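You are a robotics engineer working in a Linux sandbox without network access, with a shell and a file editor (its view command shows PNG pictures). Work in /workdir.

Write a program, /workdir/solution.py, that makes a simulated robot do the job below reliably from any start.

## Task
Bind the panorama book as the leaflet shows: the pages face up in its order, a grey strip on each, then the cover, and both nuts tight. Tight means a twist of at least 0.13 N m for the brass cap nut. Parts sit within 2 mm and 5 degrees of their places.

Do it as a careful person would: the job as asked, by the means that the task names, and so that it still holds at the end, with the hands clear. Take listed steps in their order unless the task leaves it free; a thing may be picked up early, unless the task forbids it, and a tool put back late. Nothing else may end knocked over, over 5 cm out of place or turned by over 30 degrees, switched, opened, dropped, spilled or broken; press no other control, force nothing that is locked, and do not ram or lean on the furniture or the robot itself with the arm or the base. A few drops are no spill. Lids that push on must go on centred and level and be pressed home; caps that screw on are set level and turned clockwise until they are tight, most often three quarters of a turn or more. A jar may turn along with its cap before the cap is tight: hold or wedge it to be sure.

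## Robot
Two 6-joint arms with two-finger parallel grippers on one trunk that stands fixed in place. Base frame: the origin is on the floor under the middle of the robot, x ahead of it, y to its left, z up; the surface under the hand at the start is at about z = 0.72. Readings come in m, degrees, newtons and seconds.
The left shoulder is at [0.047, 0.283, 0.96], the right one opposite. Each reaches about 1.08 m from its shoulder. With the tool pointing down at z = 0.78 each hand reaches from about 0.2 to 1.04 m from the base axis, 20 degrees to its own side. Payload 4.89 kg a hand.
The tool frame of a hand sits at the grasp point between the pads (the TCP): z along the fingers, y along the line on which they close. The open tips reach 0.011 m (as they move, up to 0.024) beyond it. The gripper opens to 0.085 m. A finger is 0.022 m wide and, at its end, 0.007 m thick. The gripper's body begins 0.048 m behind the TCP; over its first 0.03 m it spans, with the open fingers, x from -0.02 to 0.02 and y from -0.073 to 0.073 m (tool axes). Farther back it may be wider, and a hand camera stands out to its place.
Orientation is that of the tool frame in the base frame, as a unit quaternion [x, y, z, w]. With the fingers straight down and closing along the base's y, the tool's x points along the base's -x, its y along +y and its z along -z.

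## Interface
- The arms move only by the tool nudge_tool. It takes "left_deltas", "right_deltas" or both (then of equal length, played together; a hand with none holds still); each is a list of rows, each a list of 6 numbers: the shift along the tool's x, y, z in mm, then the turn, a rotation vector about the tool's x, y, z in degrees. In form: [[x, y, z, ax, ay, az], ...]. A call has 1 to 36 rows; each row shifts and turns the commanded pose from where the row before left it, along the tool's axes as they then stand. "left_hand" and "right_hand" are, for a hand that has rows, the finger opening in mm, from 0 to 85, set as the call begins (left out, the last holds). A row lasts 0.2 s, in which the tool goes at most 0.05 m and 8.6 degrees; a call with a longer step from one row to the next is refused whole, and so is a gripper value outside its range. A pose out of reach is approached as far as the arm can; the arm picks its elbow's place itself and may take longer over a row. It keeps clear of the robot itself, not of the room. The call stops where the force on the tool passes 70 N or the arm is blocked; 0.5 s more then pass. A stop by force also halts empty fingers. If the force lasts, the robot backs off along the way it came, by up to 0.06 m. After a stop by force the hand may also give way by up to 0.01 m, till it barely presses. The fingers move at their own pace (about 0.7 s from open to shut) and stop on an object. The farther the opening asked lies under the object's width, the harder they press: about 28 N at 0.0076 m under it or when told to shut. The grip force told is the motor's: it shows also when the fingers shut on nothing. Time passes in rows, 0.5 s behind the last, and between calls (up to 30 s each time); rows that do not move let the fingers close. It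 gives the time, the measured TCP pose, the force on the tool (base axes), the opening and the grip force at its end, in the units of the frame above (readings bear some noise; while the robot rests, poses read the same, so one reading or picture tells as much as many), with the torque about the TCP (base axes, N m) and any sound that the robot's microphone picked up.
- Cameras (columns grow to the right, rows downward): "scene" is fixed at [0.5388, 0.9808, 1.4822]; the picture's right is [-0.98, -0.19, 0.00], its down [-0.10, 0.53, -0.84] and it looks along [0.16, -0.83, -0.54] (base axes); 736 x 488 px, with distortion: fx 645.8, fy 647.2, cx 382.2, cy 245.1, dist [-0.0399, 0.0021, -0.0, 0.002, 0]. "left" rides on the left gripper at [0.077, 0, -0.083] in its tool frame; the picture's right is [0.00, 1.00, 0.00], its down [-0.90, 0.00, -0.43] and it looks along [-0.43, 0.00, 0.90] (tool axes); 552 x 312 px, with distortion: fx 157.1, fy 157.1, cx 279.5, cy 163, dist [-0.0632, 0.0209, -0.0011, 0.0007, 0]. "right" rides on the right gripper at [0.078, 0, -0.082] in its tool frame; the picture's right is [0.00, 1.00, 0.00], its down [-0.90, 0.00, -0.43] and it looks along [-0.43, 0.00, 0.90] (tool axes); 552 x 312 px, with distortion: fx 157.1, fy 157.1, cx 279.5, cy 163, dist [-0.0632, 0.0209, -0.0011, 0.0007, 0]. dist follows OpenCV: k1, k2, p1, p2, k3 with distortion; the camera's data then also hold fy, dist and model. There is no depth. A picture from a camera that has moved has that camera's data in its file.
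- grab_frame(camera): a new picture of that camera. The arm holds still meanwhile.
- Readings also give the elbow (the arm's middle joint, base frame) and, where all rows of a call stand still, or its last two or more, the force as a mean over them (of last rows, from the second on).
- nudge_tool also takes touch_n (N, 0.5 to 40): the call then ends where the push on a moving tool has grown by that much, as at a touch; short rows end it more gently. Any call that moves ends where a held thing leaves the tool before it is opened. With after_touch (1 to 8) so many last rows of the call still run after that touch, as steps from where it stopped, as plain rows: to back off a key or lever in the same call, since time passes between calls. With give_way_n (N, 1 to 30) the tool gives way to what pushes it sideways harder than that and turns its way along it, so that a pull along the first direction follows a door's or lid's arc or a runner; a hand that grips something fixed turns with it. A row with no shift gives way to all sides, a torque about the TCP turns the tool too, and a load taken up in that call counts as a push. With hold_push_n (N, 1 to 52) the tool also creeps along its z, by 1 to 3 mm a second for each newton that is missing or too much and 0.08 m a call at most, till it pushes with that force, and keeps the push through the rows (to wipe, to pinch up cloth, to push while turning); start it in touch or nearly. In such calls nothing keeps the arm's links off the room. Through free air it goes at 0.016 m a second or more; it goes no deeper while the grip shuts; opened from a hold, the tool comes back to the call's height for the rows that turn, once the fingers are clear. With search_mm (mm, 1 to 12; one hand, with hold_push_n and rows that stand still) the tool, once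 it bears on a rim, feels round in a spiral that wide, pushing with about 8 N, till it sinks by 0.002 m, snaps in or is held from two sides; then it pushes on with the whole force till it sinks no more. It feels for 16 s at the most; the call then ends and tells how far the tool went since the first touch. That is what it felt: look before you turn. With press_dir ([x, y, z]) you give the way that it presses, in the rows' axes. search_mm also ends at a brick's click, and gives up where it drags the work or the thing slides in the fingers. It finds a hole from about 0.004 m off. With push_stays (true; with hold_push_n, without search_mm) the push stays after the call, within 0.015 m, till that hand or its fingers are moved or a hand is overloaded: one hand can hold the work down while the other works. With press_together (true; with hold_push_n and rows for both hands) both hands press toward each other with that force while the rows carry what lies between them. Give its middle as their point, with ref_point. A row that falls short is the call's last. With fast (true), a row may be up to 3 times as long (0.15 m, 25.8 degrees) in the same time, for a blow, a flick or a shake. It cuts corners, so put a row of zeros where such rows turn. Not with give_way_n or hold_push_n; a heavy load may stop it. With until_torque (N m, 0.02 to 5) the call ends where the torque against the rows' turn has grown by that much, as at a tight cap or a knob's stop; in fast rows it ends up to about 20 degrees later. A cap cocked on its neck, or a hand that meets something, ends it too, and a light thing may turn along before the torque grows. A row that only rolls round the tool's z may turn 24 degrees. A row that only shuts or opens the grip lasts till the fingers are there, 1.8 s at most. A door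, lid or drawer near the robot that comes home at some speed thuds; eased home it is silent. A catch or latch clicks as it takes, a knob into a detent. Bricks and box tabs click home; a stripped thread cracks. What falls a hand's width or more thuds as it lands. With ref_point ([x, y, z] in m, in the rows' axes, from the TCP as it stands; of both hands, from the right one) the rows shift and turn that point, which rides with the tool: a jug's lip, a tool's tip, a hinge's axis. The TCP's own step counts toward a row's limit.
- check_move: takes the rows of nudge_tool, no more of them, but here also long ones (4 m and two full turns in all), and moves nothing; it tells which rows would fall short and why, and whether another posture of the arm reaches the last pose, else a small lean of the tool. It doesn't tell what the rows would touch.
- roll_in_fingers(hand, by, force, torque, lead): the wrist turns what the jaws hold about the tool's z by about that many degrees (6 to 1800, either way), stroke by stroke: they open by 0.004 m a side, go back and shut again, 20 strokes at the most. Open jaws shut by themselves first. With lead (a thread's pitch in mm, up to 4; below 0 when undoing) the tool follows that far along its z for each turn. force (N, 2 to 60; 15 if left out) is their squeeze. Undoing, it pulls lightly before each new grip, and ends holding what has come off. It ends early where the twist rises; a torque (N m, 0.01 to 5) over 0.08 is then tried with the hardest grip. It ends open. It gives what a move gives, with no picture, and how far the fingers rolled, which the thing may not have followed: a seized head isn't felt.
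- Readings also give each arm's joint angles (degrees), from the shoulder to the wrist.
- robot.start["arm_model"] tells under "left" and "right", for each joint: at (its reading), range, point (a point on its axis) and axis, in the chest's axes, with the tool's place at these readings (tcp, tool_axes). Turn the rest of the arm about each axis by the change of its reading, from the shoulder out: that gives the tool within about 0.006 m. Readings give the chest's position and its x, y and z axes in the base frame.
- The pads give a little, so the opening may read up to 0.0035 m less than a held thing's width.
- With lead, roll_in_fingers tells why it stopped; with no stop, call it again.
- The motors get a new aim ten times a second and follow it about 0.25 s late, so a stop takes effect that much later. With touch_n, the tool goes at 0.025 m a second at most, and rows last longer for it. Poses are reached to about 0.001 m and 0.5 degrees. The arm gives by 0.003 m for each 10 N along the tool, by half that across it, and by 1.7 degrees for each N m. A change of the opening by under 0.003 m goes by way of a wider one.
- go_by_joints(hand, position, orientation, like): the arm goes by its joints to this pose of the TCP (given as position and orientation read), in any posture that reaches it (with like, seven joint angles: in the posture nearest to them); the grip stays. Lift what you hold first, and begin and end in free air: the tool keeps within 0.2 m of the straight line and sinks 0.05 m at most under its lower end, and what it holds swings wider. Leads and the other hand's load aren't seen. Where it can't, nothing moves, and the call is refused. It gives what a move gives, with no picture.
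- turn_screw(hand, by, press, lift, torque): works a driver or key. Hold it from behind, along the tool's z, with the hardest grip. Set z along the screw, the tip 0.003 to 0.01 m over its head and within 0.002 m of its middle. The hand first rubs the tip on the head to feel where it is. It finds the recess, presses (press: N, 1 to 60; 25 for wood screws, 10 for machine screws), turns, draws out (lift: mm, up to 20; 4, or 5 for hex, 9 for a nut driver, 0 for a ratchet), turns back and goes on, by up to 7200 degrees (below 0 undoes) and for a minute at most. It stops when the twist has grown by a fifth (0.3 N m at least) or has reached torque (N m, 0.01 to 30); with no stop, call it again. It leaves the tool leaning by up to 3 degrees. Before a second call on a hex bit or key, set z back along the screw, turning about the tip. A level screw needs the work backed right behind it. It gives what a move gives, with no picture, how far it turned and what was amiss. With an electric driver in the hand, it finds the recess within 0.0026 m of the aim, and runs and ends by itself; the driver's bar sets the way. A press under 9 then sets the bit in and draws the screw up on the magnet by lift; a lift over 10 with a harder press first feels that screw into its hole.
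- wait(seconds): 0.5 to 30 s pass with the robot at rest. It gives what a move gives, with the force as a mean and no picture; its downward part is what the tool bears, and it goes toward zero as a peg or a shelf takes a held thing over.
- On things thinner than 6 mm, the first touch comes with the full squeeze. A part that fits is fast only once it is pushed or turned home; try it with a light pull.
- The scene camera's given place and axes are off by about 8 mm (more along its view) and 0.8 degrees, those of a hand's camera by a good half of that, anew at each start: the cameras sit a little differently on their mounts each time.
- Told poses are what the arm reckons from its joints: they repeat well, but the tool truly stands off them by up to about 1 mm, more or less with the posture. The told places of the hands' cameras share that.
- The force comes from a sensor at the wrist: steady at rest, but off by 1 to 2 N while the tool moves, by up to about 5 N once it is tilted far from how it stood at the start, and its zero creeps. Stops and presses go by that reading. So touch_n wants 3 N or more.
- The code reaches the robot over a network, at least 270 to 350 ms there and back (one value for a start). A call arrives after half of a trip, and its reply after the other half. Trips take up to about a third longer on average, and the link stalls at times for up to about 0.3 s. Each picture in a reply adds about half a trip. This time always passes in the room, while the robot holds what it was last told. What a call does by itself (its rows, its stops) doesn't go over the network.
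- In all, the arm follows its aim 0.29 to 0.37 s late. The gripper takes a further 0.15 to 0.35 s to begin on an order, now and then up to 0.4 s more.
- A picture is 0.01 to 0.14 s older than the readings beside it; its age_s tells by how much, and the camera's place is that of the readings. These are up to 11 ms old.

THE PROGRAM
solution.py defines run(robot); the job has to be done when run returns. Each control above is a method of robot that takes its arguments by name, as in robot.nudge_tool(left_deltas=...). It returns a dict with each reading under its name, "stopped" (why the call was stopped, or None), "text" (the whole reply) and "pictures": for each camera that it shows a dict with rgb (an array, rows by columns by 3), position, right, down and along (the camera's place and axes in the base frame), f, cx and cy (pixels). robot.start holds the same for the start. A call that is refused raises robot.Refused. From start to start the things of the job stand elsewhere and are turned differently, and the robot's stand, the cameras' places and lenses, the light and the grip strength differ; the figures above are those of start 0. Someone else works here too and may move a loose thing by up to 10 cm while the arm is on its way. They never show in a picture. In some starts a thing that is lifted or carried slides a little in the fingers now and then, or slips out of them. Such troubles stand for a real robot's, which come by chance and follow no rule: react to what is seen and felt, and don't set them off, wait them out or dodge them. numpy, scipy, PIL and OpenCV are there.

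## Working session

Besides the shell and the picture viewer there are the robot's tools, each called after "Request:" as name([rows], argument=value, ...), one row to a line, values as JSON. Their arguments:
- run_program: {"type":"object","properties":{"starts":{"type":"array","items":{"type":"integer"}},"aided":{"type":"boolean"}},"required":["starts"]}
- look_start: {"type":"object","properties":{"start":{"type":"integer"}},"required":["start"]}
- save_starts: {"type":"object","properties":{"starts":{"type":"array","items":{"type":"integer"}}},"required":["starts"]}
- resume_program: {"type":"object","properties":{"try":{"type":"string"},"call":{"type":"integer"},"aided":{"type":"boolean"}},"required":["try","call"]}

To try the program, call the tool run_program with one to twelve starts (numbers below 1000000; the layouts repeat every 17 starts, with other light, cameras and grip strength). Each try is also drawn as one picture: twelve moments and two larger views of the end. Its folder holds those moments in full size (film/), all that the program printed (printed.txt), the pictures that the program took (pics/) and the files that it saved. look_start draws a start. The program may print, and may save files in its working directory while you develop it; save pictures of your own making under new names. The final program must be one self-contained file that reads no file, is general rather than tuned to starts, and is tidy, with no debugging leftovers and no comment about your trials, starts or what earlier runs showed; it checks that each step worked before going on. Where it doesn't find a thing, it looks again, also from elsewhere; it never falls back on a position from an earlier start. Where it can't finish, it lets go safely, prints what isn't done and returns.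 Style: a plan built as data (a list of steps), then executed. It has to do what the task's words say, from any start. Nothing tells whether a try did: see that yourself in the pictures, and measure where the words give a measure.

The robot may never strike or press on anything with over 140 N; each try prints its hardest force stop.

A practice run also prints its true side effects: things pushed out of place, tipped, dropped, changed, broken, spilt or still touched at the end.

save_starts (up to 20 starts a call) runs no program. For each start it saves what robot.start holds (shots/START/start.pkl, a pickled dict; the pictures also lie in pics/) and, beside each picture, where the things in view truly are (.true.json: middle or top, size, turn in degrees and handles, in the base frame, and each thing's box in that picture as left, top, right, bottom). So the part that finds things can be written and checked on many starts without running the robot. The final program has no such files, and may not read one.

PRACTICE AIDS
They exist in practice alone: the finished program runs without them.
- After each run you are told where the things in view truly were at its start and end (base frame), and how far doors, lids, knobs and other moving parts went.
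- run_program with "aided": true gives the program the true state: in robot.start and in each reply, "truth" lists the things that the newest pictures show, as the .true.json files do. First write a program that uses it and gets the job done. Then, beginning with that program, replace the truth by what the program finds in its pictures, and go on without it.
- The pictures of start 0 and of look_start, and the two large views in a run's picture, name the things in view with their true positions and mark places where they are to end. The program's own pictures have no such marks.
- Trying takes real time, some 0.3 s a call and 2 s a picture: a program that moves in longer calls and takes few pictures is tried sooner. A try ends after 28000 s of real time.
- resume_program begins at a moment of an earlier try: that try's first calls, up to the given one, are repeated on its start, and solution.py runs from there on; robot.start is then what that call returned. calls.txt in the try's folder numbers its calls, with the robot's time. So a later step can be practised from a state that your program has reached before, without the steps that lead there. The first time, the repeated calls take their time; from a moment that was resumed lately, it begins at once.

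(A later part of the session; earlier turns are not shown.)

```bash
cd /workdir; cat src/35_scene.py; cat src/30_shapes.py
```

```text
def measure_anew(guess, views):
    """As measure, but also trying what the guess is easily mistaken for."""
    def likelihood(candidate):
        return candidate.score - 0.002 * slope(candidate.pose) + 0.12 * (candidate.kind == "rest")

    thing = measure(guess, views)
    kind, rivals = thing.kind, []
    if kind in ("cover", "book") or (kind in PAGE_ORDER and thing.score < 0.6):
        rivals.append(Thing(kind, thing.pose @ turn("z", 180)))
    if kind in RESTS:
        rivals += [Thing(other, thing.pose @ pose((0, y, 0))) for other in RESTS for y in (-10, 10) if other != kind]
    if thing.score < 0.75 and thing.shape.play[3]:
        level = levelled(thing.pose, thing.pose[2, 3] + 3)
        rivals += [Thing(kind, level @ turn("x", roll)) for roll in (-78, -50, -22, 22, 50, 78)]
        rivals += [Thing(kind, thing.pose @ pose((x, 0, 0))) for x in (range(-45, 46, 15) if kind == "strip" else (0,))]
    return max([thing] + [measure(rival, views) for rival in rivals], key=likelihood)


COMPASS = np.array([turn("z", angle)[:3, 0] for angle in range(0, 360, 15)])
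NUT_RIMS = np.vstack([NUT_RADIUS * COMPASS, NUT_RADIUS * COMPASS + NUT * UP])


def fit_nut(guess, views, play):
    """The nut, moved to where its outline matches the yellow in the pictures best. Its score is their correlation."""
    windows = []
    for view in views:
        pixels = view.project(guess.centre) + lattice(*[range(-22, 23)] * 2)[None]
        yellow = np.clip(view.camera.tone[1] - log_colours(sample(view.rgb, pixels))[..., 1], 0.1, 0.55)
        clear = sample(view.clear, pixels) > 0.99
        if clear.mean() > 0.3:
            windows.append((view, pixels[clear] @ COMPASS[:, :2].T, unit(yellow[clear] - yellow[clear].mean())))

    def misfit(x):
        rims, gaps = apply(guess.pose @ twist(x * play) @ TUMBLES[guess.tumble], NUT_RIMS), [x / 100]
        for view, spans, yellow in windows:
            drawn = np.tanh(((view.project(rims) @ COMPASS[:, :2].T).max(0) - spans).min(1))
            gaps.append(unit(drawn - drawn.mean()) - yellow)
        return np.hstack(gaps)

    fit = least_squares(misfit, np.zeros(6), max_nfev=15)
    return replace(guess, pose=guess.pose @ twist(fit.x * play), score=1 - fit.cost / max(len(windows), 1))


def bore_shade(nut, views):
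    """How much darker than its rim the nut's bore looks in the views that face it; an even 0.3 if none does."""
    place, shades = nut.pose @ TUMBLES[nut.tumble], []
    for view in views:
        if unit(apply(inverse(place), view.pose[:3, 3]))[2] < -0.25:
            bore, rim = np.log(sample(view.rgb[..., 0], view.project(apply(place, [2 * COMPASS, 6 * COMPASS]))) + 4)
            shades.append(np.median(rim) - np.quantile(bore, 0.25))
    return max(shades, default=0.3)


def measure_nut(guess, views, relief):
    """The nut as close views show it: what it lies on, and which way up."""
    place, play = fit_nut(Thing("nut", guess.pose), views, np.array([3, 3, 3, 0, 0, 0])).pose, np.array([3, 3, 3, 0, 0, 0.5])
    gap = relief.room(place, np.zeros((1, 3)), 0)
    if -3 < gap < 6:
        place, play = shifted(place, -UP * gap), play * SLIDING
    upright = fit_nut(Thing("nut", place), views, play)
    lying = max((fit_nut(Thing("nut", place @ turn("z", yaw), tumble=90), views, play) for yaw in (0, 60, 120)), key=lambda nut: nut.score)
    ways = [upright, replace(upright, tumble=180), lying, replace(lying, pose=lying.pose @ turn("z", 180))]
    print("   nut", "gap %.1f" % gap, ["%.3f %.2f" % (nut.score, bore_shade(nut, views)) for nut in ways])  # DEV
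    nut = max(ways, key=lambda nut: nut.score + 0.05 * bore_shade(nut, views))
    return replace(nut, score=rate(nut, views)[1])


class Chart:
    """What the views show, laid out on level planes over the table, one map for each colour."""

    CELL, MARGIN, BORDER = 2.0, 280.0, 115

    def __init__(self, views):
        places = np.array([view.pose[:2, 3] for view in views])
        self.views, self.planes = views, {}
        self.origin = places.min(0) - self.MARGIN
        self.size = np.ceil((np.ptp(places, axis=0) + 2 * self.MARGIN) / self.CELL).astype(int)
        self.cells = self.origin + self.CELL * lattice(*map(range, self.size)).reshape(*self.size, 2)
        self.open = np.ones(self.size, np.uint8)

    def pixels(self, points):
        return ((points[..., :2] - self.origin) / self.CELL)[..., ::-1]

    def plane(self, height):
        if height not in self.planes:
            maps, total = np.zeros((len(LAYER), *self.size), np.float32), np.zeros(self.size, np.float32)
            for view in self.views:
                corner = ((view.pose[:2, 3] - self.MARGIN - self.origin) / self.CELL).astype(int)
                window = tuple(slice(c, c + int(2 * self.MARGIN / self.CELL)) for c in corner)
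                cells = self.cells[window]
                pixels = view.project(np.dstack([cells, np.full(cells.shape[:2], height)])).astype(np.float32)
                slant = np.linalg.norm(cells - view.pose[:2, 3], axis=2) / (view.pose[2, 3] - height)
                weight = (sample(view.clear, pixels) * np.exp(-3 * slant ** 2)).astype(np.float32)
                total[window] += weight
                for layer, colour in zip(maps, np.split(view.layers, len(LAYER))):
                    layer[window] += weight * sample(colour, pixels)
            self.planes[height] = maps / (255 * (total + 1e-3))
        return self.planes[height] * self.open

    def patch(self, thing, margin):
        points = thing.shape.corners
        points = apply(thing.pose, points + margin * np.sign(points - points.mean(0)) * (1, 1, 0))
        return cv2.fillConvexPoly(np.zeros_like(self.open), cv2.convexHull(self.pixels(points).round().astype(np.int32)), 1)

    def close(self, thing):
        """Takes the thing's patch out of the maps."""
        self.open &= 1 - self.patch(thing, 2)

    def table(self):
        """A map of as much of the table as the views show: how far inside its edge each cell lies."""
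        ground = cv2.blur(self.plane(TABLE)[LAYER["ground"]], (3, 3)) > 0.6
        ground = cv2.morphologyEx(ground.astype(np.uint8), cv2.MORPH_OPEN, np.ones((9, 9), np.uint8))
        parts = cv2.findContours(cv2.dilate(ground, np.ones((41, 41), np.uint8)), cv2.RETR_EXTERNAL, cv2.CHAIN_APPROX_NONE)[0]
        ground &= cv2.fillPoly(np.zeros_like(ground), [max(parts, key=cv2.contourArea)], 1)
        top = cv2.fillConvexPoly(np.zeros_like(ground), cv2.convexHull(cv2.findNonZero(ground)), 1)
        return cv2.distanceTransform(top, cv2.DIST_L2, 3) * self.CELL

    def best_guess(self, kind, levels=None):
        """The level pose at which a kind of thing matches the maps best."""
        shape, best = SHAPES[kind], Thing(kind, np.eye(4))
        width = np.ptp(shape.points, axis=0)[:2].min()
        stride = 1 if kind in ("strip", "nut") else 3 if kind in RESTS else 2
        yaws = {"nut": (0,), "leaflet": range(-120, -59, 2)}.get(kind, range(0, 180 if shape.half_turn else 360, 4))
        # A part that leans looks narrower, and the middle of a strip may be hidden.
        variants = [(0.7, 0)] * bool(shape.play[3]) + [(1, 0)] + [(0.4, 0), (1, -45), (1, 45)] * (kind == "strip")
        for level in levels or shape.levels:
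            maps = self.plane(TABLE + min((0, 5, 13, 22, 33, 44, 55, 66), key=lambda z: abs(z - level - np.median(shape.spots[:, 2]))))
            around = cv2.blur(maps[shape.layer[0]], (int(width / self.CELL) + 3,) * 2)[::stride, ::stride]
            seeds = np.argwhere(around > min(0.6 * around.max(), 0.2 if kind == "strip" else 0.4)) * stride
            if around.max() < 0.06:
                continue
            maps = np.pad(maps, ((0, 0), (0, self.BORDER), (0, self.BORDER)))
            steps = np.array([maps.shape[2], 1])
            for yaw, (narrowing, slide) in itertools.product(yaws, variants):
                local = turn("z", yaw) @ pose((slide, 0, 0))
                offsets = (apply(local, shape.spots * (1, narrowing, 1))[:, :2] / self.CELL).round().astype(int)
                spots = offsets @ steps + shape.spot_layer * maps[0].size
                scores = maps.ravel()[(seeds @ steps)[:, None] + spots] @ np.float32(shape.spot_weight)
                if scores.max() > best.score:
                    best = Thing(kind, pose(np.r_[self.cells[tuple(seeds[scores.argmax()])], TABLE + level]) @ local, scores.max())
        return best


def shared(thing, other, solids=slice(None)):
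    """Which spots of a thing's rim lie over or under the other thing, or some of its solids."""
    points = apply(inverse(other.pose) @ thing.pose, thing.shape.spots[thing.shape.inside])[:, :2]
    box = np.reshape(other.shape.solids[solids], (-1, 3, 2))[:, :2]
    return np.all((points > box.min((0, 2))) & (points < box.max((0, 2))), 1)


def overlap(thing, other):
    return shared(thing, other).mean()


def way_out(strip, page):
    """The shortest slide, in its own axes, that takes a strip out of a page without more of it going into the frame."""
    for length, angle in lattice(range(5, 200, 5), range(0, 360, 5)):
        slide = length * turn("z", angle)[:3, 0]
        if not overlap(Thing("strip", strip.pose @ pose(slide)), page):
            way = [shared(Thing("strip", strip.pose @ pose(slide * share)), page, slice(1)) for share in np.linspace(0, 1, 8)]
            if np.mean(np.any(way, 0) & ~way[0]) < 0.04:
                return slide
    raise Trouble("the strip has no way out of the page")


def hides(page, strip, views):
    """Whether the views show the page and not the strip where the two cross."""
    spots, rated = np.flatnonzero(shared(strip, page)), best_views(strip, views)
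    return len(spots) > 2 and bool(rated) and np.quantile(spot_values(strip.shape, strip.pose[None], rated)[1][0, spots], 0.35) < 0.3


def beyond(page, place):
    """How far each spot of a strip in this pose lies outside the page."""
    return np.max(np.abs(apply(inverse(page.pose) @ place, SHAPES["strip"].spots)[:, :2]) - (X, Y), 1)


def grey_beside(page, strip, views):
    """How grey the strip looks right where it leaves the page; 0 if it hardly sticks out."""
    gaps = beyond(page, strip.pose)[strip.shape.inside]
    grey = spot_values(strip.shape, strip.pose[None], best_views(strip, views))[1][0, strip.shape.inside]
    return grey[(gaps > 2) & (gaps < 14)].mean() if gaps.max() > 14 else 0


def slid_along(strip, page, views):
    """The strip, slid along its length till its ends and holes match what is seen of it outside the page."""
    shape, slides, rated = strip.shape, lattice(range(-60, 61, 2), [0], [0]), best_views(strip, views)
    if not rated:
        return strip
    places = strip.pose @ poses(slides)
    seen, grey = spot_values(shape, places, rated)
    counts = (seen > 0.3) & np.array([beyond(page, place) > 0 for place in places])
    gains = (counts * (grey - 0.4))[:, shape.inside].sum(1) + 0.5 * (counts * (0.7 - grey))[:, shape.marks].sum(1)
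    return measure(Thing("strip", places[np.argmax(gains - 0.005 * np.abs(slides[:, 0]))]), views, 0, SLIDING)


def lies_on(upper, lower):
    points = apply(inverse(upper.pose) @ lower.pose, lower.shape.face)
    below = np.all(np.abs(points[:, :2]) < upper.shape.corners[:, :2].max(0) - 0.5, 1)
    return below.sum() > 1 and upper.under != lower.kind and (lower.under == upper.kind or points[below, 2].mean() < 2.8)


def apart(thing, other):
    return np.linalg.norm(thing.centre - other.centre)


# Kinds that are searched for together, how many of them at most, and the match that is enough.
SEARCH = (((*PAGE_ORDER, "cover"), 6, 0.5), (("strip",), 6, 0.25), (("nut",), 3, 0.4), (RESTS, 4, 0.35))
HIDING = {"book": (np.eye(4), (-HALF_LENGTH, HALF_LENGTH, -HALF_WIDTH, HALF_WIDTH, 0, POST + 4)),
          "leaflet": (turn("x", -25), (-225, 225, -5, 10, -5, 310))}


class Scene:
    """The things on the table, as last seen."""

    def __init__(self, views):
        self.things, self.fixed, self.stack = [], {}, []
        self.overview = Chart(views)
        self.table = self.overview.table()
        for kind in ("leaflet", "book"):
            shown = self.masked(views)
            chart, found = Chart(shown), []
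            for _ in range(2):
                guess = chart.best_guess(kind)
                if guess.score > 0.3:
                    found.append(measure_anew(guess, shown))
                    chart.close(guess)
            if any(thing.score > 0.45 for thing in found):
                self.fixed[kind] = max(found, key=lambda thing: thing.score)

    @property
    def level(self):
        """How high the bound parts stand on the back cover."""
        return sum(RISE[thing.kind] for thing in self.stack)

    @property
    def everything(self):
        return self.things + self.stack + list(self.fixed.values())

    def of_kind(self, *kinds):
        return [thing for thing in self.things if thing.kind in kinds]

    def lying_on(self, thing):
        return [other for other in self.of_kind(*RISE) if other is not thing and lies_on(other, thing)]

    def holder(self, thing):
        """The bound page that a thing is wedged in, if there is one."""
        return next((page for page in self.stack if page.kind == thing.under and overlap(thing, page)), None)

    def on_book(self):
        """The loose things that stick in the bound pages or lie on them."""
        top = Thing("cover", shifted(self.fixed["book"].pose, UP * (self.level - COVER)))
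        return [thing for thing in self.things if self.holder(thing)] or self.lying_on(top)

    def inside_table(self, points):
        return sample(self.table, self.overview.pixels(points))

    def possible(self, thing, others):
        """Whether a thing can lie as it seems to: on the table, and not where one of the others is."""
        limit = {"nut": 0.1, "strip": 0.35}.get(thing.kind, 0.6)
        return (np.mean(self.inside_table(apply(thing.pose, thing.shape.sole)[None]) > 0) > 0.3
                and all(overlap(thing, other) < limit for other in others))

    def masked(self, views, subject=None):
        """The views, less what lies off the table, the leaflet and, unless the subject lies on it, the book."""
        masked = []
        for view in views:
            rays = view.camera.rays @ view.pose[:3, :3].T
            ground = view.pose[:3, 3] + rays * (view.pose[2, 3] - TABLE) / np.maximum(-rays[..., 2:], 1e-3)
            hidden = self.inside_table(ground) < 3
            for kind, thing in self.fixed.items():
                if not (kind == "book" and subject and overlap(subject, thing)):
                    hidden |= view.shows(thing.pose @ HIDING[kind][0], HIDING[kind][1])
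            masked.append(view.without(hidden))
        return masked

    def update(self, views):
        """Checks the known things against the views and adds what else they show."""
        whole, views = views, self.masked(views)
        chart, things = Chart(views), []
        for kinds, count, enough in SEARCH:
            sure, doubtful, unseen = [], [], []
< truncated lines 284-376 >
..., key=lambda thing: thing.score, default=None)
            if guess is None or guess.score < 0.15 or len(found) >= count:
                break
            thing = measure_anew(guess, chart.views)
            if thing.score > enough and self.possible(thing, known + found):
                found.append(thing)
                chart.close(thing)
                if single:
                    del guesses[thing.kind]
            elif single:
                del guesses[guess.kind]
                continue
            else:
                chart.close(guess)
            guesses = {kind: chart.best_guess(kind) if overlap(old, guess) > 0.1 or not single else old
                       for kind, old in guesses.items()}
        return found

# ------------------------------------------------------------------------------------ shapes
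# A part's frame lies in the middle of its underside: x along its length, y toward its holes.

HALF_LENGTH, HALF_WIDTH = 70.0, 28.0
HOLE_X, HOLE_Y, HOLE_RADIUS = 45.0, 20.0, 3.25
PAGE, HINGE, STRIP, COVER, NUT = 5.5, 2.0, 3.5, 4.0, 11.5
NUT_RADIUS, POST_RADIUS, POST = 9.0, 2.5, 39.0
BED = 20.0
BOARD, RAIL = 8.0, 17.0
RESTS = ("rest", "short rest")
RISE = {"strip": STRIP, "cover": COVER, "nut": 0.0, **dict.fromkeys(PAGE_ORDER, HINGE)}
SLIDING = np.array([1, 1, 0, 0, 0, 1])
OPPONENTS = np.array([(1, -1, 0), (0, -1, 1), (0.13, 0.13, 0.13)]).T


def line(colour, start, end, z, drop=0.0, rim=True, spacing=7.0):
    """Edge points, with the named colour to the left of the way from start to end.

    A row holds: point, direction, outward normal, height of the side that shares its colour, radius (of an
    upright rod), colour layer, and whether the colour ends there.
    """
    start, end = np.r_[start, z][:3], np.r_[end, z][:3]
    count = max(5, round(np.linalg.norm(end - start) / spacing))
    along = unit(end - start)
    return [np.r_[start + (end - start) * (k + 0.5) / count, along, unit(np.cross(along, UP)), drop, 0, LAYER[colour], rim]
            for k in range(count)]


def chain(colour, points, z, drop=0.0, **options):
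    return [row for a, b in zip(points, points[1:]) for row in line(colour, a, b, z, drop, **options)]


def frame(colour, x, y0, y1, z, drop=0.0, **options):
    return chain(colour, [(-x, y0), (x, y0), (x, y1), (-x, y1), (-x, y0)], z, drop, **options)


def circle(colour, centre, radius, z, drop=0.0, count=8, rim=True):
    """Edge points round a disc, or round a hole if the radius is negative."""
    angles = np.arange(count) * 2 * np.pi / count
    return [np.r_[np.r_[centre, z] + radius * out, np.cross(UP, out), out, drop, 0, LAYER[colour], rim]
            for out in np.c_[np.cos(angles), np.sin(angles), 0 * angles]]


def holes(colour, y, z):
    return [row for x in (-HOLE_X, HOLE_X) for row in circle(colour, (x, y), -HOLE_RADIUS, z, rim=False)]


def posts(level=0.0):
    sides = [np.r_[x, HOLE_Y, z, UP, 0, 0, 0, 0, side * POST_RADIUS, LAYER["brass"], 0]
             for x in (-HOLE_X, HOLE_X) for side in (-1, 1) for z in np.linspace(level + 4, POST - 1, 14)]
    return sides + [row for x in (-HOLE_X, HOLE_X) for row in circle("brass", (x, HOLE_Y), POST_RADIUS, POST, rim=False)]


class Shape:
    """What is known of a kind of thing: its solids, its edges and how it may lie."""

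    def __init__(self, solids, edges, levels, play, marks=(), insets=(2.5,), ground="ground", half_turn=False):
        self.solids, self.levels, self.half_turn = solids, levels, half_turn
        self.play = np.r_[play[:3], np.radians(play[3:])]
        self.set_edges(edges)
        points, outward, layer = self.points[self.rim], self.outward[self.rim], self.layer[self.rim]
        inside = np.vstack([points - inset * outward for inset in insets])
        outside = np.vstack([points + (inset + 2) * outward for inset in insets])
        layer = np.tile(layer, len(insets))
        spots = [(inside, layer, 1.0), (inside, LAYER[ground], -0.7), (outside, layer, -0.6)]
        spots += [(np.linspace(a, b, 8), LAYER[colour], weight) for colour, a, b, weight in marks]
        self.spots = np.vstack([p for p, _, _ in spots])
        self.spot_layer = np.hstack([np.broadcast_to(k, len(p)) for p, k, _ in spots])
        self.spot_weight = np.hstack([np.full(len(p), w) for p, _, w in spots]) / len(inside)
        self.inside, self.marks = slice(len(inside)), slice(3 * len(inside), None)
        # When a part leans steeply, its side comes into view, and the spots beside it have to make way.
        self.spot_dodge = np.zeros_like(self.spots)
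        self.spot_dodge[2 * len(inside):3 * len(inside), 2] = -5 * np.tile(outward[:, 1], len(insets))
        self.corners = np.vstack([corners(box) for box in solids])
        self.top = self.corners[:, 2].max()

    def set_edges(self, edges):
        rows = np.array(edges)
        self.points, self.along, self.outward = rows[:, 0:3], rows[:, 3:6], rows[:, 6:9]
        self.drop, self.radius, self.layer, self.rim = rows[:, 9], rows[:, 10], rows[:, 11].astype(int), rows[:, 12] > 0

    @cached_property
    def face(self):
        """Points all over the top."""
        return np.vstack([lattice(*(np.linspace(a + 1, b - 1, int(b - a) // 4 + 1) for a, b in (box[0:2], box[2:4])), [box[5]])
                          for box in self.solids])

    @property
    def sole(self):
        return self.face * (1, 1, 0)

    def outline(self, place, view):
        """The edge points that make the shape's outline in a view, and their outward normals."""
        sight = apply(inverse(place), view.pose[:3, 3]) - self.points
        outward = self.outward + np.sign(self.radius)[:, None] * unit(np.cross(sight, UP))
        lit = self.rim & (self.outward @ place[2, :3] > 0.35)
        lowered = np.where(lit, self.points[:, 2], self.drop) * (np.sum(sight * self.outward, 1) > 0)
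        return self.points + np.abs(self.radius)[:, None] * outward - lowered[:, None] * UP, outward


LOOSE = dict(levels=(1, 9, 18), play=(4, 4, 5, 12, 5, 4))
X, Y = HALF_LENGTH, HALF_WIDTH


def page_shape(colour):
    edges = (frame(colour, X, -Y, 10, PAGE, PAGE / 2) + holes("white", HOLE_Y, HINGE)
             + chain("white", [(X, 10), (X, Y), (-X, Y), (-X, 10)], HINGE)
             + frame(colour, 62, -23, 5, PAGE, rim=False, spacing=12))
    return Shape([(-X, X, -Y, 10, 0, PAGE), (-X, X, 10, Y, 0, HINGE)], edges, **LOOSE)


def rest_shape(half):
    return Shape([(-75, 75, -half, half, 0, BOARD)] + [(x - 4, x + 4, -half, half, BOARD, RAIL) for x in (-56, 56)],
                 frame("wood", 75, -half, half, BOARD, BOARD, spacing=12), (0,), (4, 4, 0, 0, 0, 3),
                 [(colour, (x, -half + 22, BOARD), (x, half - 22, BOARD), weight)
                  for x in (-45, -15, 15, 45) for colour, weight in (("wood", 1.5), ("table", -1.5))],
                 insets=(3, 10), ground="table", half_turn=True)


SHAPES = {colour: page_shape(colour) for colour in PAGE_ORDER}
SHAPES["strip"] = Shape([(-X, X, -8, 8, 0, STRIP)], frame("grey", X, -8, 8, STRIP, spacing=5.5) + holes("grey", 0, STRIP),
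                        marks=[("grey", (x, -0.5, STRIP), (x, 0.5, STRIP), -0.2) for x in (-HOLE_X, HOLE_X)], half_turn=True, **LOOSE)
SHAPES["cover"] = Shape([(-X, X, -Y, Y, 0, COVER)], frame("leather", X, -Y, Y, COVER, COVER) + holes("leather", HOLE_Y, COVER),
                        marks=[("leather", (-40, y, COVER), (40, y, COVER), np.sign(y)) for y in (-11, -7, 9, 13)], **LOOSE)
SHAPES["nut"] = Shape([(-NUT_RADIUS, NUT_RADIUS, -NUT_RADIUS, NUT_RADIUS, 0, NUT)],
                      circle("brass", (0, 0), NUT_RADIUS - 0.7, NUT, count=24), (0, 8), (3, 3, 0, 0, 0, 0), insets=(3,))
SHAPES["book"] = Shape([(-X - 11, X + 11, -35, 35, -BED, 0), (-X - 11, -X, -35, 35, 0, 10), (X, X + 11, -35, 35, 0, 10)]
                       + [(x - 2.5, x + 2.5, HOLE_Y - 2.5, HOLE_Y + 2.5, 0, POST) for x in (-HOLE_X, HOLE_X)],
                       frame("leather", X, -Y, Y, 0, COVER / 2) + posts(), (BED,), (3, 3, 1, 0, 0, 3),
                       [("wood", (x, -25, 6), (x, 25, 6), 1) for x in (-76, 76)]
                       + [("brass", (x, HOLE_Y, POST - 9), (x, HOLE_Y, POST - 1), 3) for x in (-HOLE_X, HOLE_X)], ground="table")
SHAPES["rest"] = rest_shape(125)
SHAPES["short rest"] = rest_shape(115)
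SHAPES["leaflet"] = Shape([(-215, 215, z * 0.47 - 4, 190, 0, z + 15) for z in range(0, 260, 15)],
                          line("white", (-210, 0), (210, 0), 0, spacing=12), (0,), (8, 4, 0, 0, 0, 2), insets=(4,))


# How a nut that has tumbled by so many degrees lies in the upright pose that stands in for it.
TUMBLES = {0: np.eye(4), 90: pose((-NUT / 2, 0, NUT_RADIUS)) @ turn("y", 90), 180: pose((0, 0, NUT)) @ turn("y", 180)}


@dataclass(eq=False)
class Thing:
    """A thing on the table. `under` names the part that hides some of it."""
    kind: str
    pose: np.ndarray
    score: float = 0.0
    closeups: tuple = ()
    under: str = None
    tumble: int = 0

    @property
    def shape(self):
        return SHAPES[self.kind]

    @property
    def centre(self):
        return apply(self.pose, (0, 0, self.shape.top / 2))

    def seen_by(self, camera):
        return any(view.camera is camera for view in self.closeups)


# ------------------------------------------------------------------------- finding the things

def best_views(thing, views, count=4):
    """The views that show most of a thing, from nearest by, each with a weight."""
    points = apply(thing.pose, thing.shape.points)
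    rated = []
    for view in views:
        shown = sample(view.clear, view.project(points)[None]).mean()
        sight = view.pose[:3, 3] - points.mean(0)
        if shown > 0.3 and np.hypot(*sight[:2]) < 60 + 1.3 * sight[2]:
            rated.append((shown * sight[2] / np.linalg.norm(sight) ** 2, view))
    return sorted(rated, key=lambda pair: -pair[0])[:count]


def spot_values(shape, places, rated):
    """For each of several poses and each spot of the shape: how well it is seen, and in its colour."""
    steepness = np.interp(places[:, 2, 1], (-0.85, -0.55, 0.55, 0.85), (-1, 0, 0, 1))
    spots = shape.spots + steepness[:, None, None] * shape.spot_dodge
    points = spots @ places[:, :3, :3].transpose(0, 2, 1) + places[:, None, :3, 3]
    seen = coloured = 0.0
    for weight, view in rated:
        pixels = view.project(points)
        shown = weight * sample(view.clear, pixels)
        seen, coloured = seen + shown, coloured + shown * view.colour_at(pixels, shape.spot_layer)
    return seen / rated[0][0], coloured / (seen + 0.02 * rated[0][0])


def rate(thing, views):
    """How much of the thing the views can show, and how well that matches (1 at best)."""
    rated = best_views(thing, views)
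    if not rated:
        return 0.0, 0.0
    shape = thing.shape
    seen, values = (row[0] for row in spot_values(shape, thing.pose[None], rated))
    shown = np.mean(seen[shape.inside] > 0.3)
    return shown, values @ shape.spot_weight / max(shown, 0.5)


def settle(thing, views, play, rounds=10):
    """Moves a thing to where its colours match best, by random search."""
    rated, shape = best_views(thing, views), thing.shape
    if not rated:
        return thing
    chance = np.random.default_rng(0)
    mean = np.zeros(6)
    for _ in range(rounds):
        trials = mean + play * np.r_[np.zeros((1, 6)), chance.normal(size=(59, 6))]
        places = thing.pose @ poses(trials[:, :3], Rotation.from_rotvec(trials[:, 3:]).as_matrix())
        lowest = (places[:, 2, :3] @ shape.corners.T).min(1) + places[:, 2, 3]
        scores = spot_values(shape, places, rated)[1] @ shape.spot_weight - 0.03 * np.maximum(0, TABLE - 1 - lowest)
        elite = trials[np.argsort(-scores)[:10]]
        play = 0.45 * play + 0.55 * np.sqrt(np.mean((elite - (mean + elite.mean(0)) / 2) ** 2, 0))
        mean = elite.mean(0)
    return Thing(thing.kind, thing.pose @ twist(mean))


def find_edges(shape, place, view, reach):
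    """Points of the shape's outline, where the picture shows them, their normals and weights."""
    points, outward = shape.outline(place, view)
    places, normals = edge_normals(lambda p: view.project(apply(place, p)), points, shape.along, outward)
    steps = np.arange(-reach - 2, reach + 2.01, 0.5)
    pixels = places[:, None] + steps[:, None] * normals[:, None]
    shades = sample(view.rgb, pixels, cv2.INTER_CUBIC)
    shades /= shades.mean(1, keepdims=True) + 4
    change = np.linalg.norm((shades[:, 6:-2] - shades[:, 2:-6]) @ OPPONENTS, axis=2)
    colour = view.colour_at(pixels, shape.layer[:, None])
    ending = np.where(shape.rim[:, None], np.maximum(colour[:, :-8] - colour[:, 8:], 0), 0.7)
    nearness = np.exp(-0.5 * (steps[4:-4] / reach) ** 2)
    best = (np.sqrt(change) * ending * nearness).argmax(1)
    rows = np.arange(len(best))
    found = peak(change * (np.abs(np.arange(change.shape[1]) - best[:, None]) <= 2))
    weights = ending[rows, best] * np.minimum(change[rows, best] / 0.12, 1) * (np.abs(steps[4] + 0.5 * found) < reach - 0.4)
    places = places + (steps[4] + 0.5 * found)[:, None] * normals
    weights *= sample(view.clear, places[None])[0] > 0.99
    keep = weights > 0.2
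    return points[keep], places[keep], normals[keep], weights[keep]


def fit_edges(shape, place, views, play=None, reaches=(4, 2.5, 2)):
    """The pose, near the given one, at which the shape's edges lie on those in the pictures."""
    play = shape.play if play is None else play
    state = np.zeros(6)
    for reach in reaches:
        found = [(view, *find_edges(shape, place @ twist(state * play), view, reach)) for view in views]

        def misfit(x):
            moved = place @ twist(x * play)
            gaps = [weights * tamed(np.sum((view.project(apply(moved, points)) - places) * normals, 1) / (0.25 * reach))
                    for view, points, places, normals, weights in found]
            return np.hstack([gap * np.sqrt(25 / max(len(gap), 25)) for gap in gaps] + [x / 2])

        state = least_squares(misfit, state, max_nfev=12).x
    return place @ twist(state * play)


def edges_met(shape, place, view):
    """How many of the shape's edge points lie right on an edge in the picture."""
    points, places, normals, weights = find_edges(shape, place, view, 2)
    return weights @ np.exp(-(np.sum((view.project(apply(place, points)) - places) * normals, 1) / 0.6) ** 2)


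def measure(thing, views, spread=1.0, freedom=1):
    """The thing as the views show it, searched for round the given pose."""
    shape = thing.shape
    if spread:
        thing = settle(thing, views, shape.play * freedom * spread)
    chosen = [view for _, view in best_views(thing, views)]
    place = fit_edges(shape, thing.pose, chosen, shape.play * freedom)
    if shape.play[3] and apply(place, shape.corners * (1, 1, 0))[:, 2].max() < TABLE + 4:
        place = fit_edges(shape, levelled(place, TABLE), chosen, shape.play * SLIDING)
    thing = Thing(thing.kind, place)
    thing.score = rate(thing, views)[1]
    return thing
```

```bash
cd /workdir; cat src/20_camera.py; cat dev/rl.py | head -80; cat dev/mk.py
```

```text
# ----------------------------------------------------------------------------------- cameras

def told_pose(picture):
    axes = Rotation.from_matrix(np.c_[picture["right"], picture["down"], picture["along"]])
    return pose(np.array(picture["position"]) * 1000, axes.as_matrix())


def sample(image, pixels, order=cv2.INTER_LINEAR):
    """The image at an array of pixel places (two axes or more); zero outside it."""
    flat = np.asarray(pixels, np.float32).reshape(len(pixels), -1, 2)
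    values = cv2.remap(image, flat[..., 0], flat[..., 1], order)
    return values.reshape(pixels.shape[:-1] + image.shape[2:])


def peak(curves):
    """Place of each curve's maximum, to a fraction of a step."""
    rows = np.arange(len(curves))
    best = np.clip(curves.argmax(1), 1, curves.shape[1] - 2)
    left, middle, right = (curves[rows, best + k] for k in (-1, 0, 1))
    return best + np.clip(0.5 * (left - right) / np.minimum(left - 2 * middle + right, -1e-9), -1, 1)


def tamed(misfits):
    """Misfits rescaled so that the large ones count little in a sum of squares."""
    return np.sign(misfits) * np.sqrt(np.log1p(misfits ** 2))


class Camera:
    """A hand camera. `told` is its place on the tool as told; `fix` takes that to the true one."""

    def __init__(self, picture, tool):
        self.told = inverse(tool) @ told_pose(picture)
        self.fix, self.tone = np.eye(4), np.zeros(3)
        self.focal = np.array([picture["f"], picture["fy"]])
        self.centre = np.array([picture["cx"], picture["cy"]])
        self.dist = picture["dist"]
        self.shape = picture["rgb"].shape[:2]
        grid = lattice(range(self.shape[0]), range(self.shape[1]))[:, ::-1].reshape(*self.shape, 2)
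        self.rays = np.dstack([(grid - self.centre) / self.focal, np.ones(self.shape)])
        for _ in range(12):
            self.rays[..., :2] -= 0.7 * (self.pixels(self.rays) - grid) / self.focal

    @property
    def mount(self):
        return self.told @ self.fix

    def pixels(self, points):
        """Where points, given in the camera's own frame, appear."""
        k1, k2, p1, p2, k3 = self.dist
        depth = np.maximum(points[..., 2], 1.0)
        x, y = points[..., 0] / depth, points[..., 1] / depth
        r = np.minimum(x * x + y * y, 9.0)
        gain = 1 + r * (k1 + r * (k2 + r * k3))
        return self.centre + self.focal * np.stack([x * gain + 2 * p1 * x * y + p2 * (r + 2 * x * x),
                                                    y * gain + 2 * p2 * x * y + p1 * (r + 2 * y * y)], -1)

    def clear_of_gripper(self, opening):
        """1 where the picture shows the room, 0 where it shows the gripper."""
        clear = np.ones(self.shape, np.uint8)
        tip, half = tip_reach(opening), opening / 2
        shapes = [corners((-20, 20, -42, 42, -80, -62))]
        for side in (-1, 1):
            shapes.append(corners((-11.5, 11.5, half - 0.3, half + 9, tip - 40, tip + 0.5)) * (1, side, 1))
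            shapes.append(np.r_[corners((-15, 15, half + 3, half + 20, tip - 45, tip - 24)),
                                corners((-20, 20, 8, 66, -72, -60))] * (1, side, 1))
        for shape in shapes:
            outline = self.pixels(apply(inverse(self.mount), shape))
            cv2.fillConvexPoly(clear, cv2.convexHull(outline.round().astype(np.int32)), 0)
        clear[[0, -1]] = clear[:, [0, -1]] = 0
        return cv2.erode(clear, np.ones((3, 3), np.uint8)).astype(np.float32)

    def finger_edges(self, views, reach):
        """Points on the edges of the open fingers, where the pictures show them, and the normals."""
        image = np.median([view.rgb.mean(2) for view in views], 0).astype(np.float32)
        half = np.mean([view.opening for view in views]) / 2
        tip = tip_reach(2 * half)
        edges = [edge for y in (-half, half) for edge in (
            ((7, y, tip), (-7, y, tip), (0, 0, 1)), ((-11, y, tip - 6), (-11, y, tip - 34), (-1, 0, 0)))]
        points = np.vstack([np.linspace(a, b, 8) for a, b, _ in edges])
        along = np.repeat([unit(np.subtract(b, a)) for a, b, _ in edges], 8, 0)
        outward = np.repeat([out for _, _, out in edges], 8, 0)
        places, normals = edge_normals(lambda p: self.pixels(apply(inverse(self.mount), p)), points, along, outward)
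        steps = np.arange(-reach - 1, reach + 1.01, 0.25)
        profiles = sample(image, places[:, None] + steps[:, None] * normals[:, None], cv2.INTER_CUBIC)
        found = steps[2] + 0.25 * peak(profiles[:, 4:] - profiles[:, :-4])
        return points, places + found[:, None] * normals, normals

    def calibrate(self, views):
        """Finds the camera's true place from spots that two pictures share and from the fingers."""
        told = np.array([view.told for view in views])
        terms = np.vstack([np.c_[axes[:3, :3] @ self.told[:3, :3].T, np.eye(3)[:, :2]] for axes in told])
        spans = np.hstack([view.told[:3, 3] - view.reading for view in views])
        self.told = pose(np.linalg.lstsq(terms, spans, rcond=None)[0][:3], self.told[:3, :3])
        state = np.zeros(6)
        for reach in (9, 4, 2):
            if reach > 2:
                first, second, rays, partners = shared_spots(views)
            points, places, normals = self.finger_edges(views, reach)

            def misfit(x):
                eyes = told @ twist(x)
                skew = unit(np.cross(np.einsum("nij,nj->ni", eyes[first, :3, :3], rays),
                                     np.einsum("nij,nj->ni", eyes[second, :3, :3], partners)))
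                gaps = np.sum(skew * (eyes[first, :3, 3] - eyes[second, :3, 3]), 1)
                fingers = np.sum((self.pixels(apply(inverse(self.told @ twist(x)), points)) - places) * normals, 1)
                return np.r_[tamed(gaps / 0.3) * np.sqrt(60 / len(gaps)), tamed(fingers / (0.25 * reach)) * 2,
                             x / (12, 12, 12, 0.02, 0.02, 0.02)]

            state = least_squares(misfit, state, x_scale=(1, 1, 1, 0.005, 0.005, 0.005)).x
            self.fix = twist(state)
        for view in views:
            view.clear = self.clear_of_gripper(view.opening)
        self.tone = table_tone(views)


def edge_normals(project, points, along, outward):
    """Pixels of points on edges, and the edges' outward normals in the picture."""
    places = project(points)
    normals = unit(project(points + 0.1 * along) - places)[:, ::-1] * (1, -1)
    return places, normals * np.sign(np.sum(normals * (project(points + 0.1 * outward) - places), 1))[:, None]


def shared_spots(views):
    """Marked spots of the table that pairs of views both show: the two views, and a ray in each."""
    centre = np.mean([view.pose[:3, 3] for view in views], 0)
    size = 600
    origin = np.array([centre[0] - size / 2, centre[1] - size / 2, TABLE + 15])
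    ground = (origin + lattice(range(size), range(size), [0])).reshape(size, size, 3)
    maps, masks = [], []
    for view in views:
        pixels = view.project(ground)
        maps.append(sample(view.rgb.mean(2), pixels, cv2.INTER_CUBIC))
        near = np.linalg.norm(ground[..., :2] - view.pose[:2, 3], axis=-1) < 200
        mask = (sample(view.clear, pixels) > 0.99) & near & (pixels[..., 1] < 230)
        masks.append(cv2.erode(mask.astype(np.uint8), np.ones((15, 15), np.uint8)))
    pairs = []
    for i, j in itertools.permutations(range(len(views)), 2):
        both = masks[i] & masks[j]
        if both.sum() < 3000:
            continue
        a, b = (np.clip(maps[k] * 100 / maps[k][both > 0].mean(), 0, 255).astype(np.uint8) for k in (i, j))
        spots = cv2.goodFeaturesToTrack(a, 40, 0.03, 8, mask=both, blockSize=5)
        if spots is None:
            continue
        there, found, _ = cv2.calcOpticalFlowPyrLK(a, b, spots, None, winSize=(11, 11), maxLevel=2)
        back, again, _ = cv2.calcOpticalFlowPyrLK(b, a, there, None, winSize=(11, 11), maxLevel=2)
        for k in np.flatnonzero(found[:, 0] & again[:, 0] & (np.linalg.norm(back - spots, axis=2)[:, 0] < 0.3)):
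            pairs.append([i, j] + [apply(inverse(views[n].pose), origin + (spot[k, 0, 1], spot[k, 0, 0], 0))
                                   for n, spot in ((i, spots), (j, there))])
    if len(pairs) < 30:
        raise Trouble("the pictures share too little to calibrate the camera")
    return [np.array(column) for column in zip(*pairs)]


# Each colour runs from a dull to a vivid shade of (log red/green, log blue/green), has a spread
# round that line, and a log brightness. All are taken relative to the table top.
COLOURS = {
    "table": ((-0.05, 0.08), (0.06, -0.10), 0.025, -0.05),
    "wood": ((-0.08, -0.02), (0.02, -0.24), 0.025, 0.35),
    "white": ((-0.21, 0.16), (-0.18, 0.11), 0.030, 0.85),
    "grey": ((-0.21, 0.21), (-0.26, 0.28), 0.037, 0.10),
    "leather": ((0.24, 0.02), (0.44, -0.27), 0.050, -0.10),
    "red": ((0.60, 0.14), (1.00, 0.12), 0.090, -0.10),
    "yellow": ((-0.03, -0.46), (-0.01, -1.20), 0.070, 0.25),
    "green": ((-0.55, -0.13), (-1.05, -0.38), 0.090, -0.10),
    "blue": ((-0.46, 0.62), (-0.75, 0.82), 0.070, 0.00),
    "purple": ((0.06, 0.65), (0.23, 1.03), 0.080, 0.10),
    "gleam": ((-0.24, -0.02), (-0.16, -0.45), 0.040, 1.00),
}
BLENDS = {**{colour: (colour,) for colour in COLOURS if colour != "gleam"},
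          "ground": ("table", "wood"), "brass": ("yellow", "gleam")}
LAYER = {colour: index for index, colour in enumerate(BLENDS)}


def log_colours(rgb):
    red, green, blue = np.moveaxis(np.log(rgb + 4), -1, 0)
    return np.stack([red - green, blue - green, (red + green + blue) / 3], -1)


def table_tone(views):
    """The colour that most of the table under the views has."""
    tones = []
    for view in views:
        pixels = view.project(lattice(*(np.arange(-150, 151, 10) + c for c in view.pose[:2, 3]), [TABLE]))[None]
        tones.append(log_colours(sample(view.rgb, pixels)[sample(view.clear, pixels) > 0.99]))
    tones = np.vstack(tones)
    tones = tones[(np.abs(tones[:, 0] - 0.28) < 0.18) & (np.abs(tones[:, 1] + 0.28) < 0.22)]
    if len(tones) < 100:
        raise Trouble("the table is not in view")
    tone = np.median(tones, 0)
    for _ in range(3):
        tone = np.median(tones[(tones[:, 2] < tone[2] + 0.2) & (tones[:, 2] > tone[2] - 0.4)
                               & (tones[:, 0] + tones[:, 1] > tone[0] + tone[1] - 0.06)], 0)
    return tone


class View:
    """One picture of a hand camera."""

    def __init__(self, picture, camera, opening, reading):
        self.camera, self.opening, self.reading = camera, opening, reading
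        self.told = told_pose(picture)
        self.rgb = picture["rgb"].astype(np.float32)
        self.clear = camera.clear_of_gripper(opening)

    @property
    def pose(self):
        return self.told @ self.camera.fix

    @property
    def tool(self):
        return self.pose @ inverse(self.camera.mount)

    def project(self, points):
        return self.camera.pixels(apply(inverse(self.pose), points))

    def shows(self, place, box):
        """Which pixels look into a box that is given in the frame `place`."""
        frame = inverse(place) @ self.pose
        near, far = 0.0, np.inf
        for axis in range(3):
            pace = np.float32(self.camera.rays @ frame[axis, :3] + 1e-9)
            first, second = ((bound - frame[axis, 3]) / pace for bound in box[2 * axis:2 * axis + 2])
            near, far = np.maximum(near, np.minimum(first, second)), np.minimum(far, np.maximum(first, second))
        return near < far

    def without(self, pixels):
        """The same view, with these pixels left out of account."""
        view = copy.copy(self)
        view.layers, view.clear = self.layers, self.clear * ~pixels
        return view

    @cached_property
    def layers(self):
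        """For each LAYER, one under the other, how surely each pixel has that colour (0 to 255)."""
        tones = log_colours(cv2.GaussianBlur(self.rgb, (0, 0), 0.6)) - np.float32(self.camera.tone)
        chroma, brightness = tones[..., :2], tones[..., 2]
        odds = {}
        for colour, (dull, vivid, spread, level) in COLOURS.items():
            line, offset = np.float32(np.subtract(vivid, dull)), chroma - np.float32(dull)
            offset -= np.clip(offset @ line / (line @ line), 0, 1)[..., None] * line
            misfit = (offset ** 2).sum(2) / spread ** 2 + np.maximum((brightness - level) / 0.3, (level - brightness) / 0.55) ** 2
            odds[colour] = (1 + misfit / 8) ** -4
        total = sum(odds.values()) + 1e-3 + 0.05 * (brightness < -1)
        return np.vstack([(255 * sum(odds[colour] for colour in blend) / total).astype(np.uint8) for blend in BLENDS.values()])

    def colour_at(self, pixels, layer):
        rows = np.clip(pixels[..., 1], 0, len(self.rgb) - 1) + len(self.rgb) * layer
        return sample(self.layers, np.stack([pixels[..., 0], rows], -1)) / 255
from ds import *
def runlog(d):
    d=d if d.startswith('/') else sorted(glob.glob('/workdir/runs/'+d+'*'))[0]
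    L=pickle.load(open(d+'/rec.pkl','rb')); fs=sorted((f for f in glob.glob(d+'/pics/*.png') if not os.path.basename(f).startswith('000_')),key=lambda f:int(os.path.basename(f).split('_')[0]))
    idx=[n for n,l in enumerate(L) if l[0]=='grab_frame']
    if len(fs)>len(idx): fs=fs[len(L[0][2]['pictures']):]
    return d,L,dict(zip(idx,fs))
def show(d,calls,crop=(130,430,20,312),k=2,n=3,name='a'):
    d,L,P=runlog(d); I=[]
    for c in calls:
        c=max(i for i in P if i<=c); im=cv2.resize(rd(P[c])[crop[2]:crop[3],crop[0]:crop[1]],None,fx=k,fy=k,interpolation=cv2.INTER_CUBIC)
        im=(255*(im/255.)**0.75).astype(np.uint8); cv2.putText(im,str(c),(4,18),0,0.6,(0,255,255),2); I.append(im)
    save(name,grid(I,n))
def calls(d,a,b):
    d,L,P=runlog(d)
    for n in range(a,min(b+1,len(L))):
        name,k,r,_=L[n]
        if name=='grab_frame': print(n,'look',k['camera']); continue
        h=k.get('hand') or ('left' if 'left_deltas' in k else 'right'); D=np.array(k.get(h+'_deltas',[[0]*6]))
        print(n,name[:5],h[0],len(D),D.sum(0).round(1),{a:b for a,b in k.items() if 'deltas' not in a},'t%.1f'%r['t'],(np.array(r[h+'_position'])*1000).round(1),'w%.1f g%.0f'%(r[h+'_gripper_width']*1000,r[h+'_grip_force']),r[h+'_wrist_force'],(r['stopped'] or '')[:60])
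if __name__=='__main__':
    if sys.argv[1]=='show': show(sys.argv[2],list(map(int,sys.argv[3:])))
    if sys.argv[1]=='full': show(sys.argv[2],list(map(int,sys.argv[3:])),(0,552,0,312),1.4,2)
    if sys.argv[1]=='truth':
        d,L,P=runlog(sys.argv[2])
        for c in map(int,sys.argv[3:]):
            c=max(i for i in P if i<=c); print(c,[(k[:5],*(x.round().astype(int).tolist()),round(t['yaw']),round(t['tilt'])) for k,x,t in truth_of(L[c][2].get('truth') or []) if k not in RESTS+('leaflet',)])
    if sys.argv[1]=='calls': calls(sys.argv[2],int(sys.argv[3]),int(sys.argv[4]))
def ckload(d,call=None):
    C=pickle.load(open(d+'/ck.pkl','rb')); n=max([k for k in C if call is None or k<=call] or [min(C)]); return n,pickle.loads(C[n])
_ns={}; exec(open('/workdir/dev/rec.py').read().split('_CK={}')[1].split('_run=run')[0],globals())
class FakeRobot: pass
def jobat(d,call=None):
    d,L,P=runlog(d); n,ck=ckload(d,call); r=FakeRobot(); r.start=L[0][2]; job=restore(r,ck); cams={a.side:a.camera for a in job.arms}
    def view(c):
        h=L[c][1]['camera']; p=dict(L[c][2]['pictures'][h]); p['rgb']=rd(P[c]); last=next(L[i][2] for i in range(c,-1,-1) if 'left_position' in L[i][2])
        v=View(p,cams[h],last[h+'_gripper_width']*1000,meas(last,h)[:3,3]); v.call=c; v.side=h; return v
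    return job,view,L,P
"""mk.py [final] [RUN:CALL ...] [n=STEPS] [extra.py]: builds solution.py; with RUN:CALL it resumes from the checkpoint before that call."""
import sys,glob,pickle,base64,zlib
a=sys.argv[1:]; s=''.join(open(f).read() for f in sorted(glob.glob('/workdir/src/*.py')))
extra=[x for x in a if x.endswith('.py')]; n=next((int(x[2:]) for x in a if x.startswith('n=')),99); R=[x.split(':') for x in a if ':' in x]
if a==['final']:
    s=''.join(l for l in s.splitlines(True) if not l.rstrip().endswith('# DEV'))
    while '\n\n\n\n' in s: s=s.replace('\n\n\n\n','\n\n\n')
else:
    if R:
        E=[]
        for run,call in R:
            d=sorted(glob.glob('/workdir/runs/'+run+'*'))[0]; C=pickle.load(open(d+'/ck.pkl','rb')); L=pickle.load(open(d+'/rec.pkl','rb')); r=L[int(call)][2]
            assert 'left_position' in r,(run,call,'is a look')
            E.append(([r['t']/100]+list(r['left_position'])+list(r['right_position']),C[max(k for k in C if k<=int(call))]))
        s+='\nimport base64,zlib,pickle\nCKS=pickle.loads(zlib.decompress(base64.b64decode(%r)))\n'%base64.b64encode(zlib.compress(pickle.dumps(E)))
        s+='''def run(robot):
    r=robot.start; key=np.r_[r['t']/100,r['left_position'],r['right_position']]
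    CK=pickle.loads(min(CKS,key=lambda e:np.linalg.norm(key-e[0]))[1]); job=restore(robot,CK)
    for a in job.arms:
        if distance(a.aim,a.measured())>2: a.aim=a.measured(); a.load=None
    execute(job,PLAN[CK["index"]:][:%d])
'''%n
    for x in extra: s+=open('/workdir/dev/'+x).read()
    s+=open('/workdir/dev/rec.py').read()
open('/workdir/solution.py','w').write(s); compile(s,'solution.py','exec')
```

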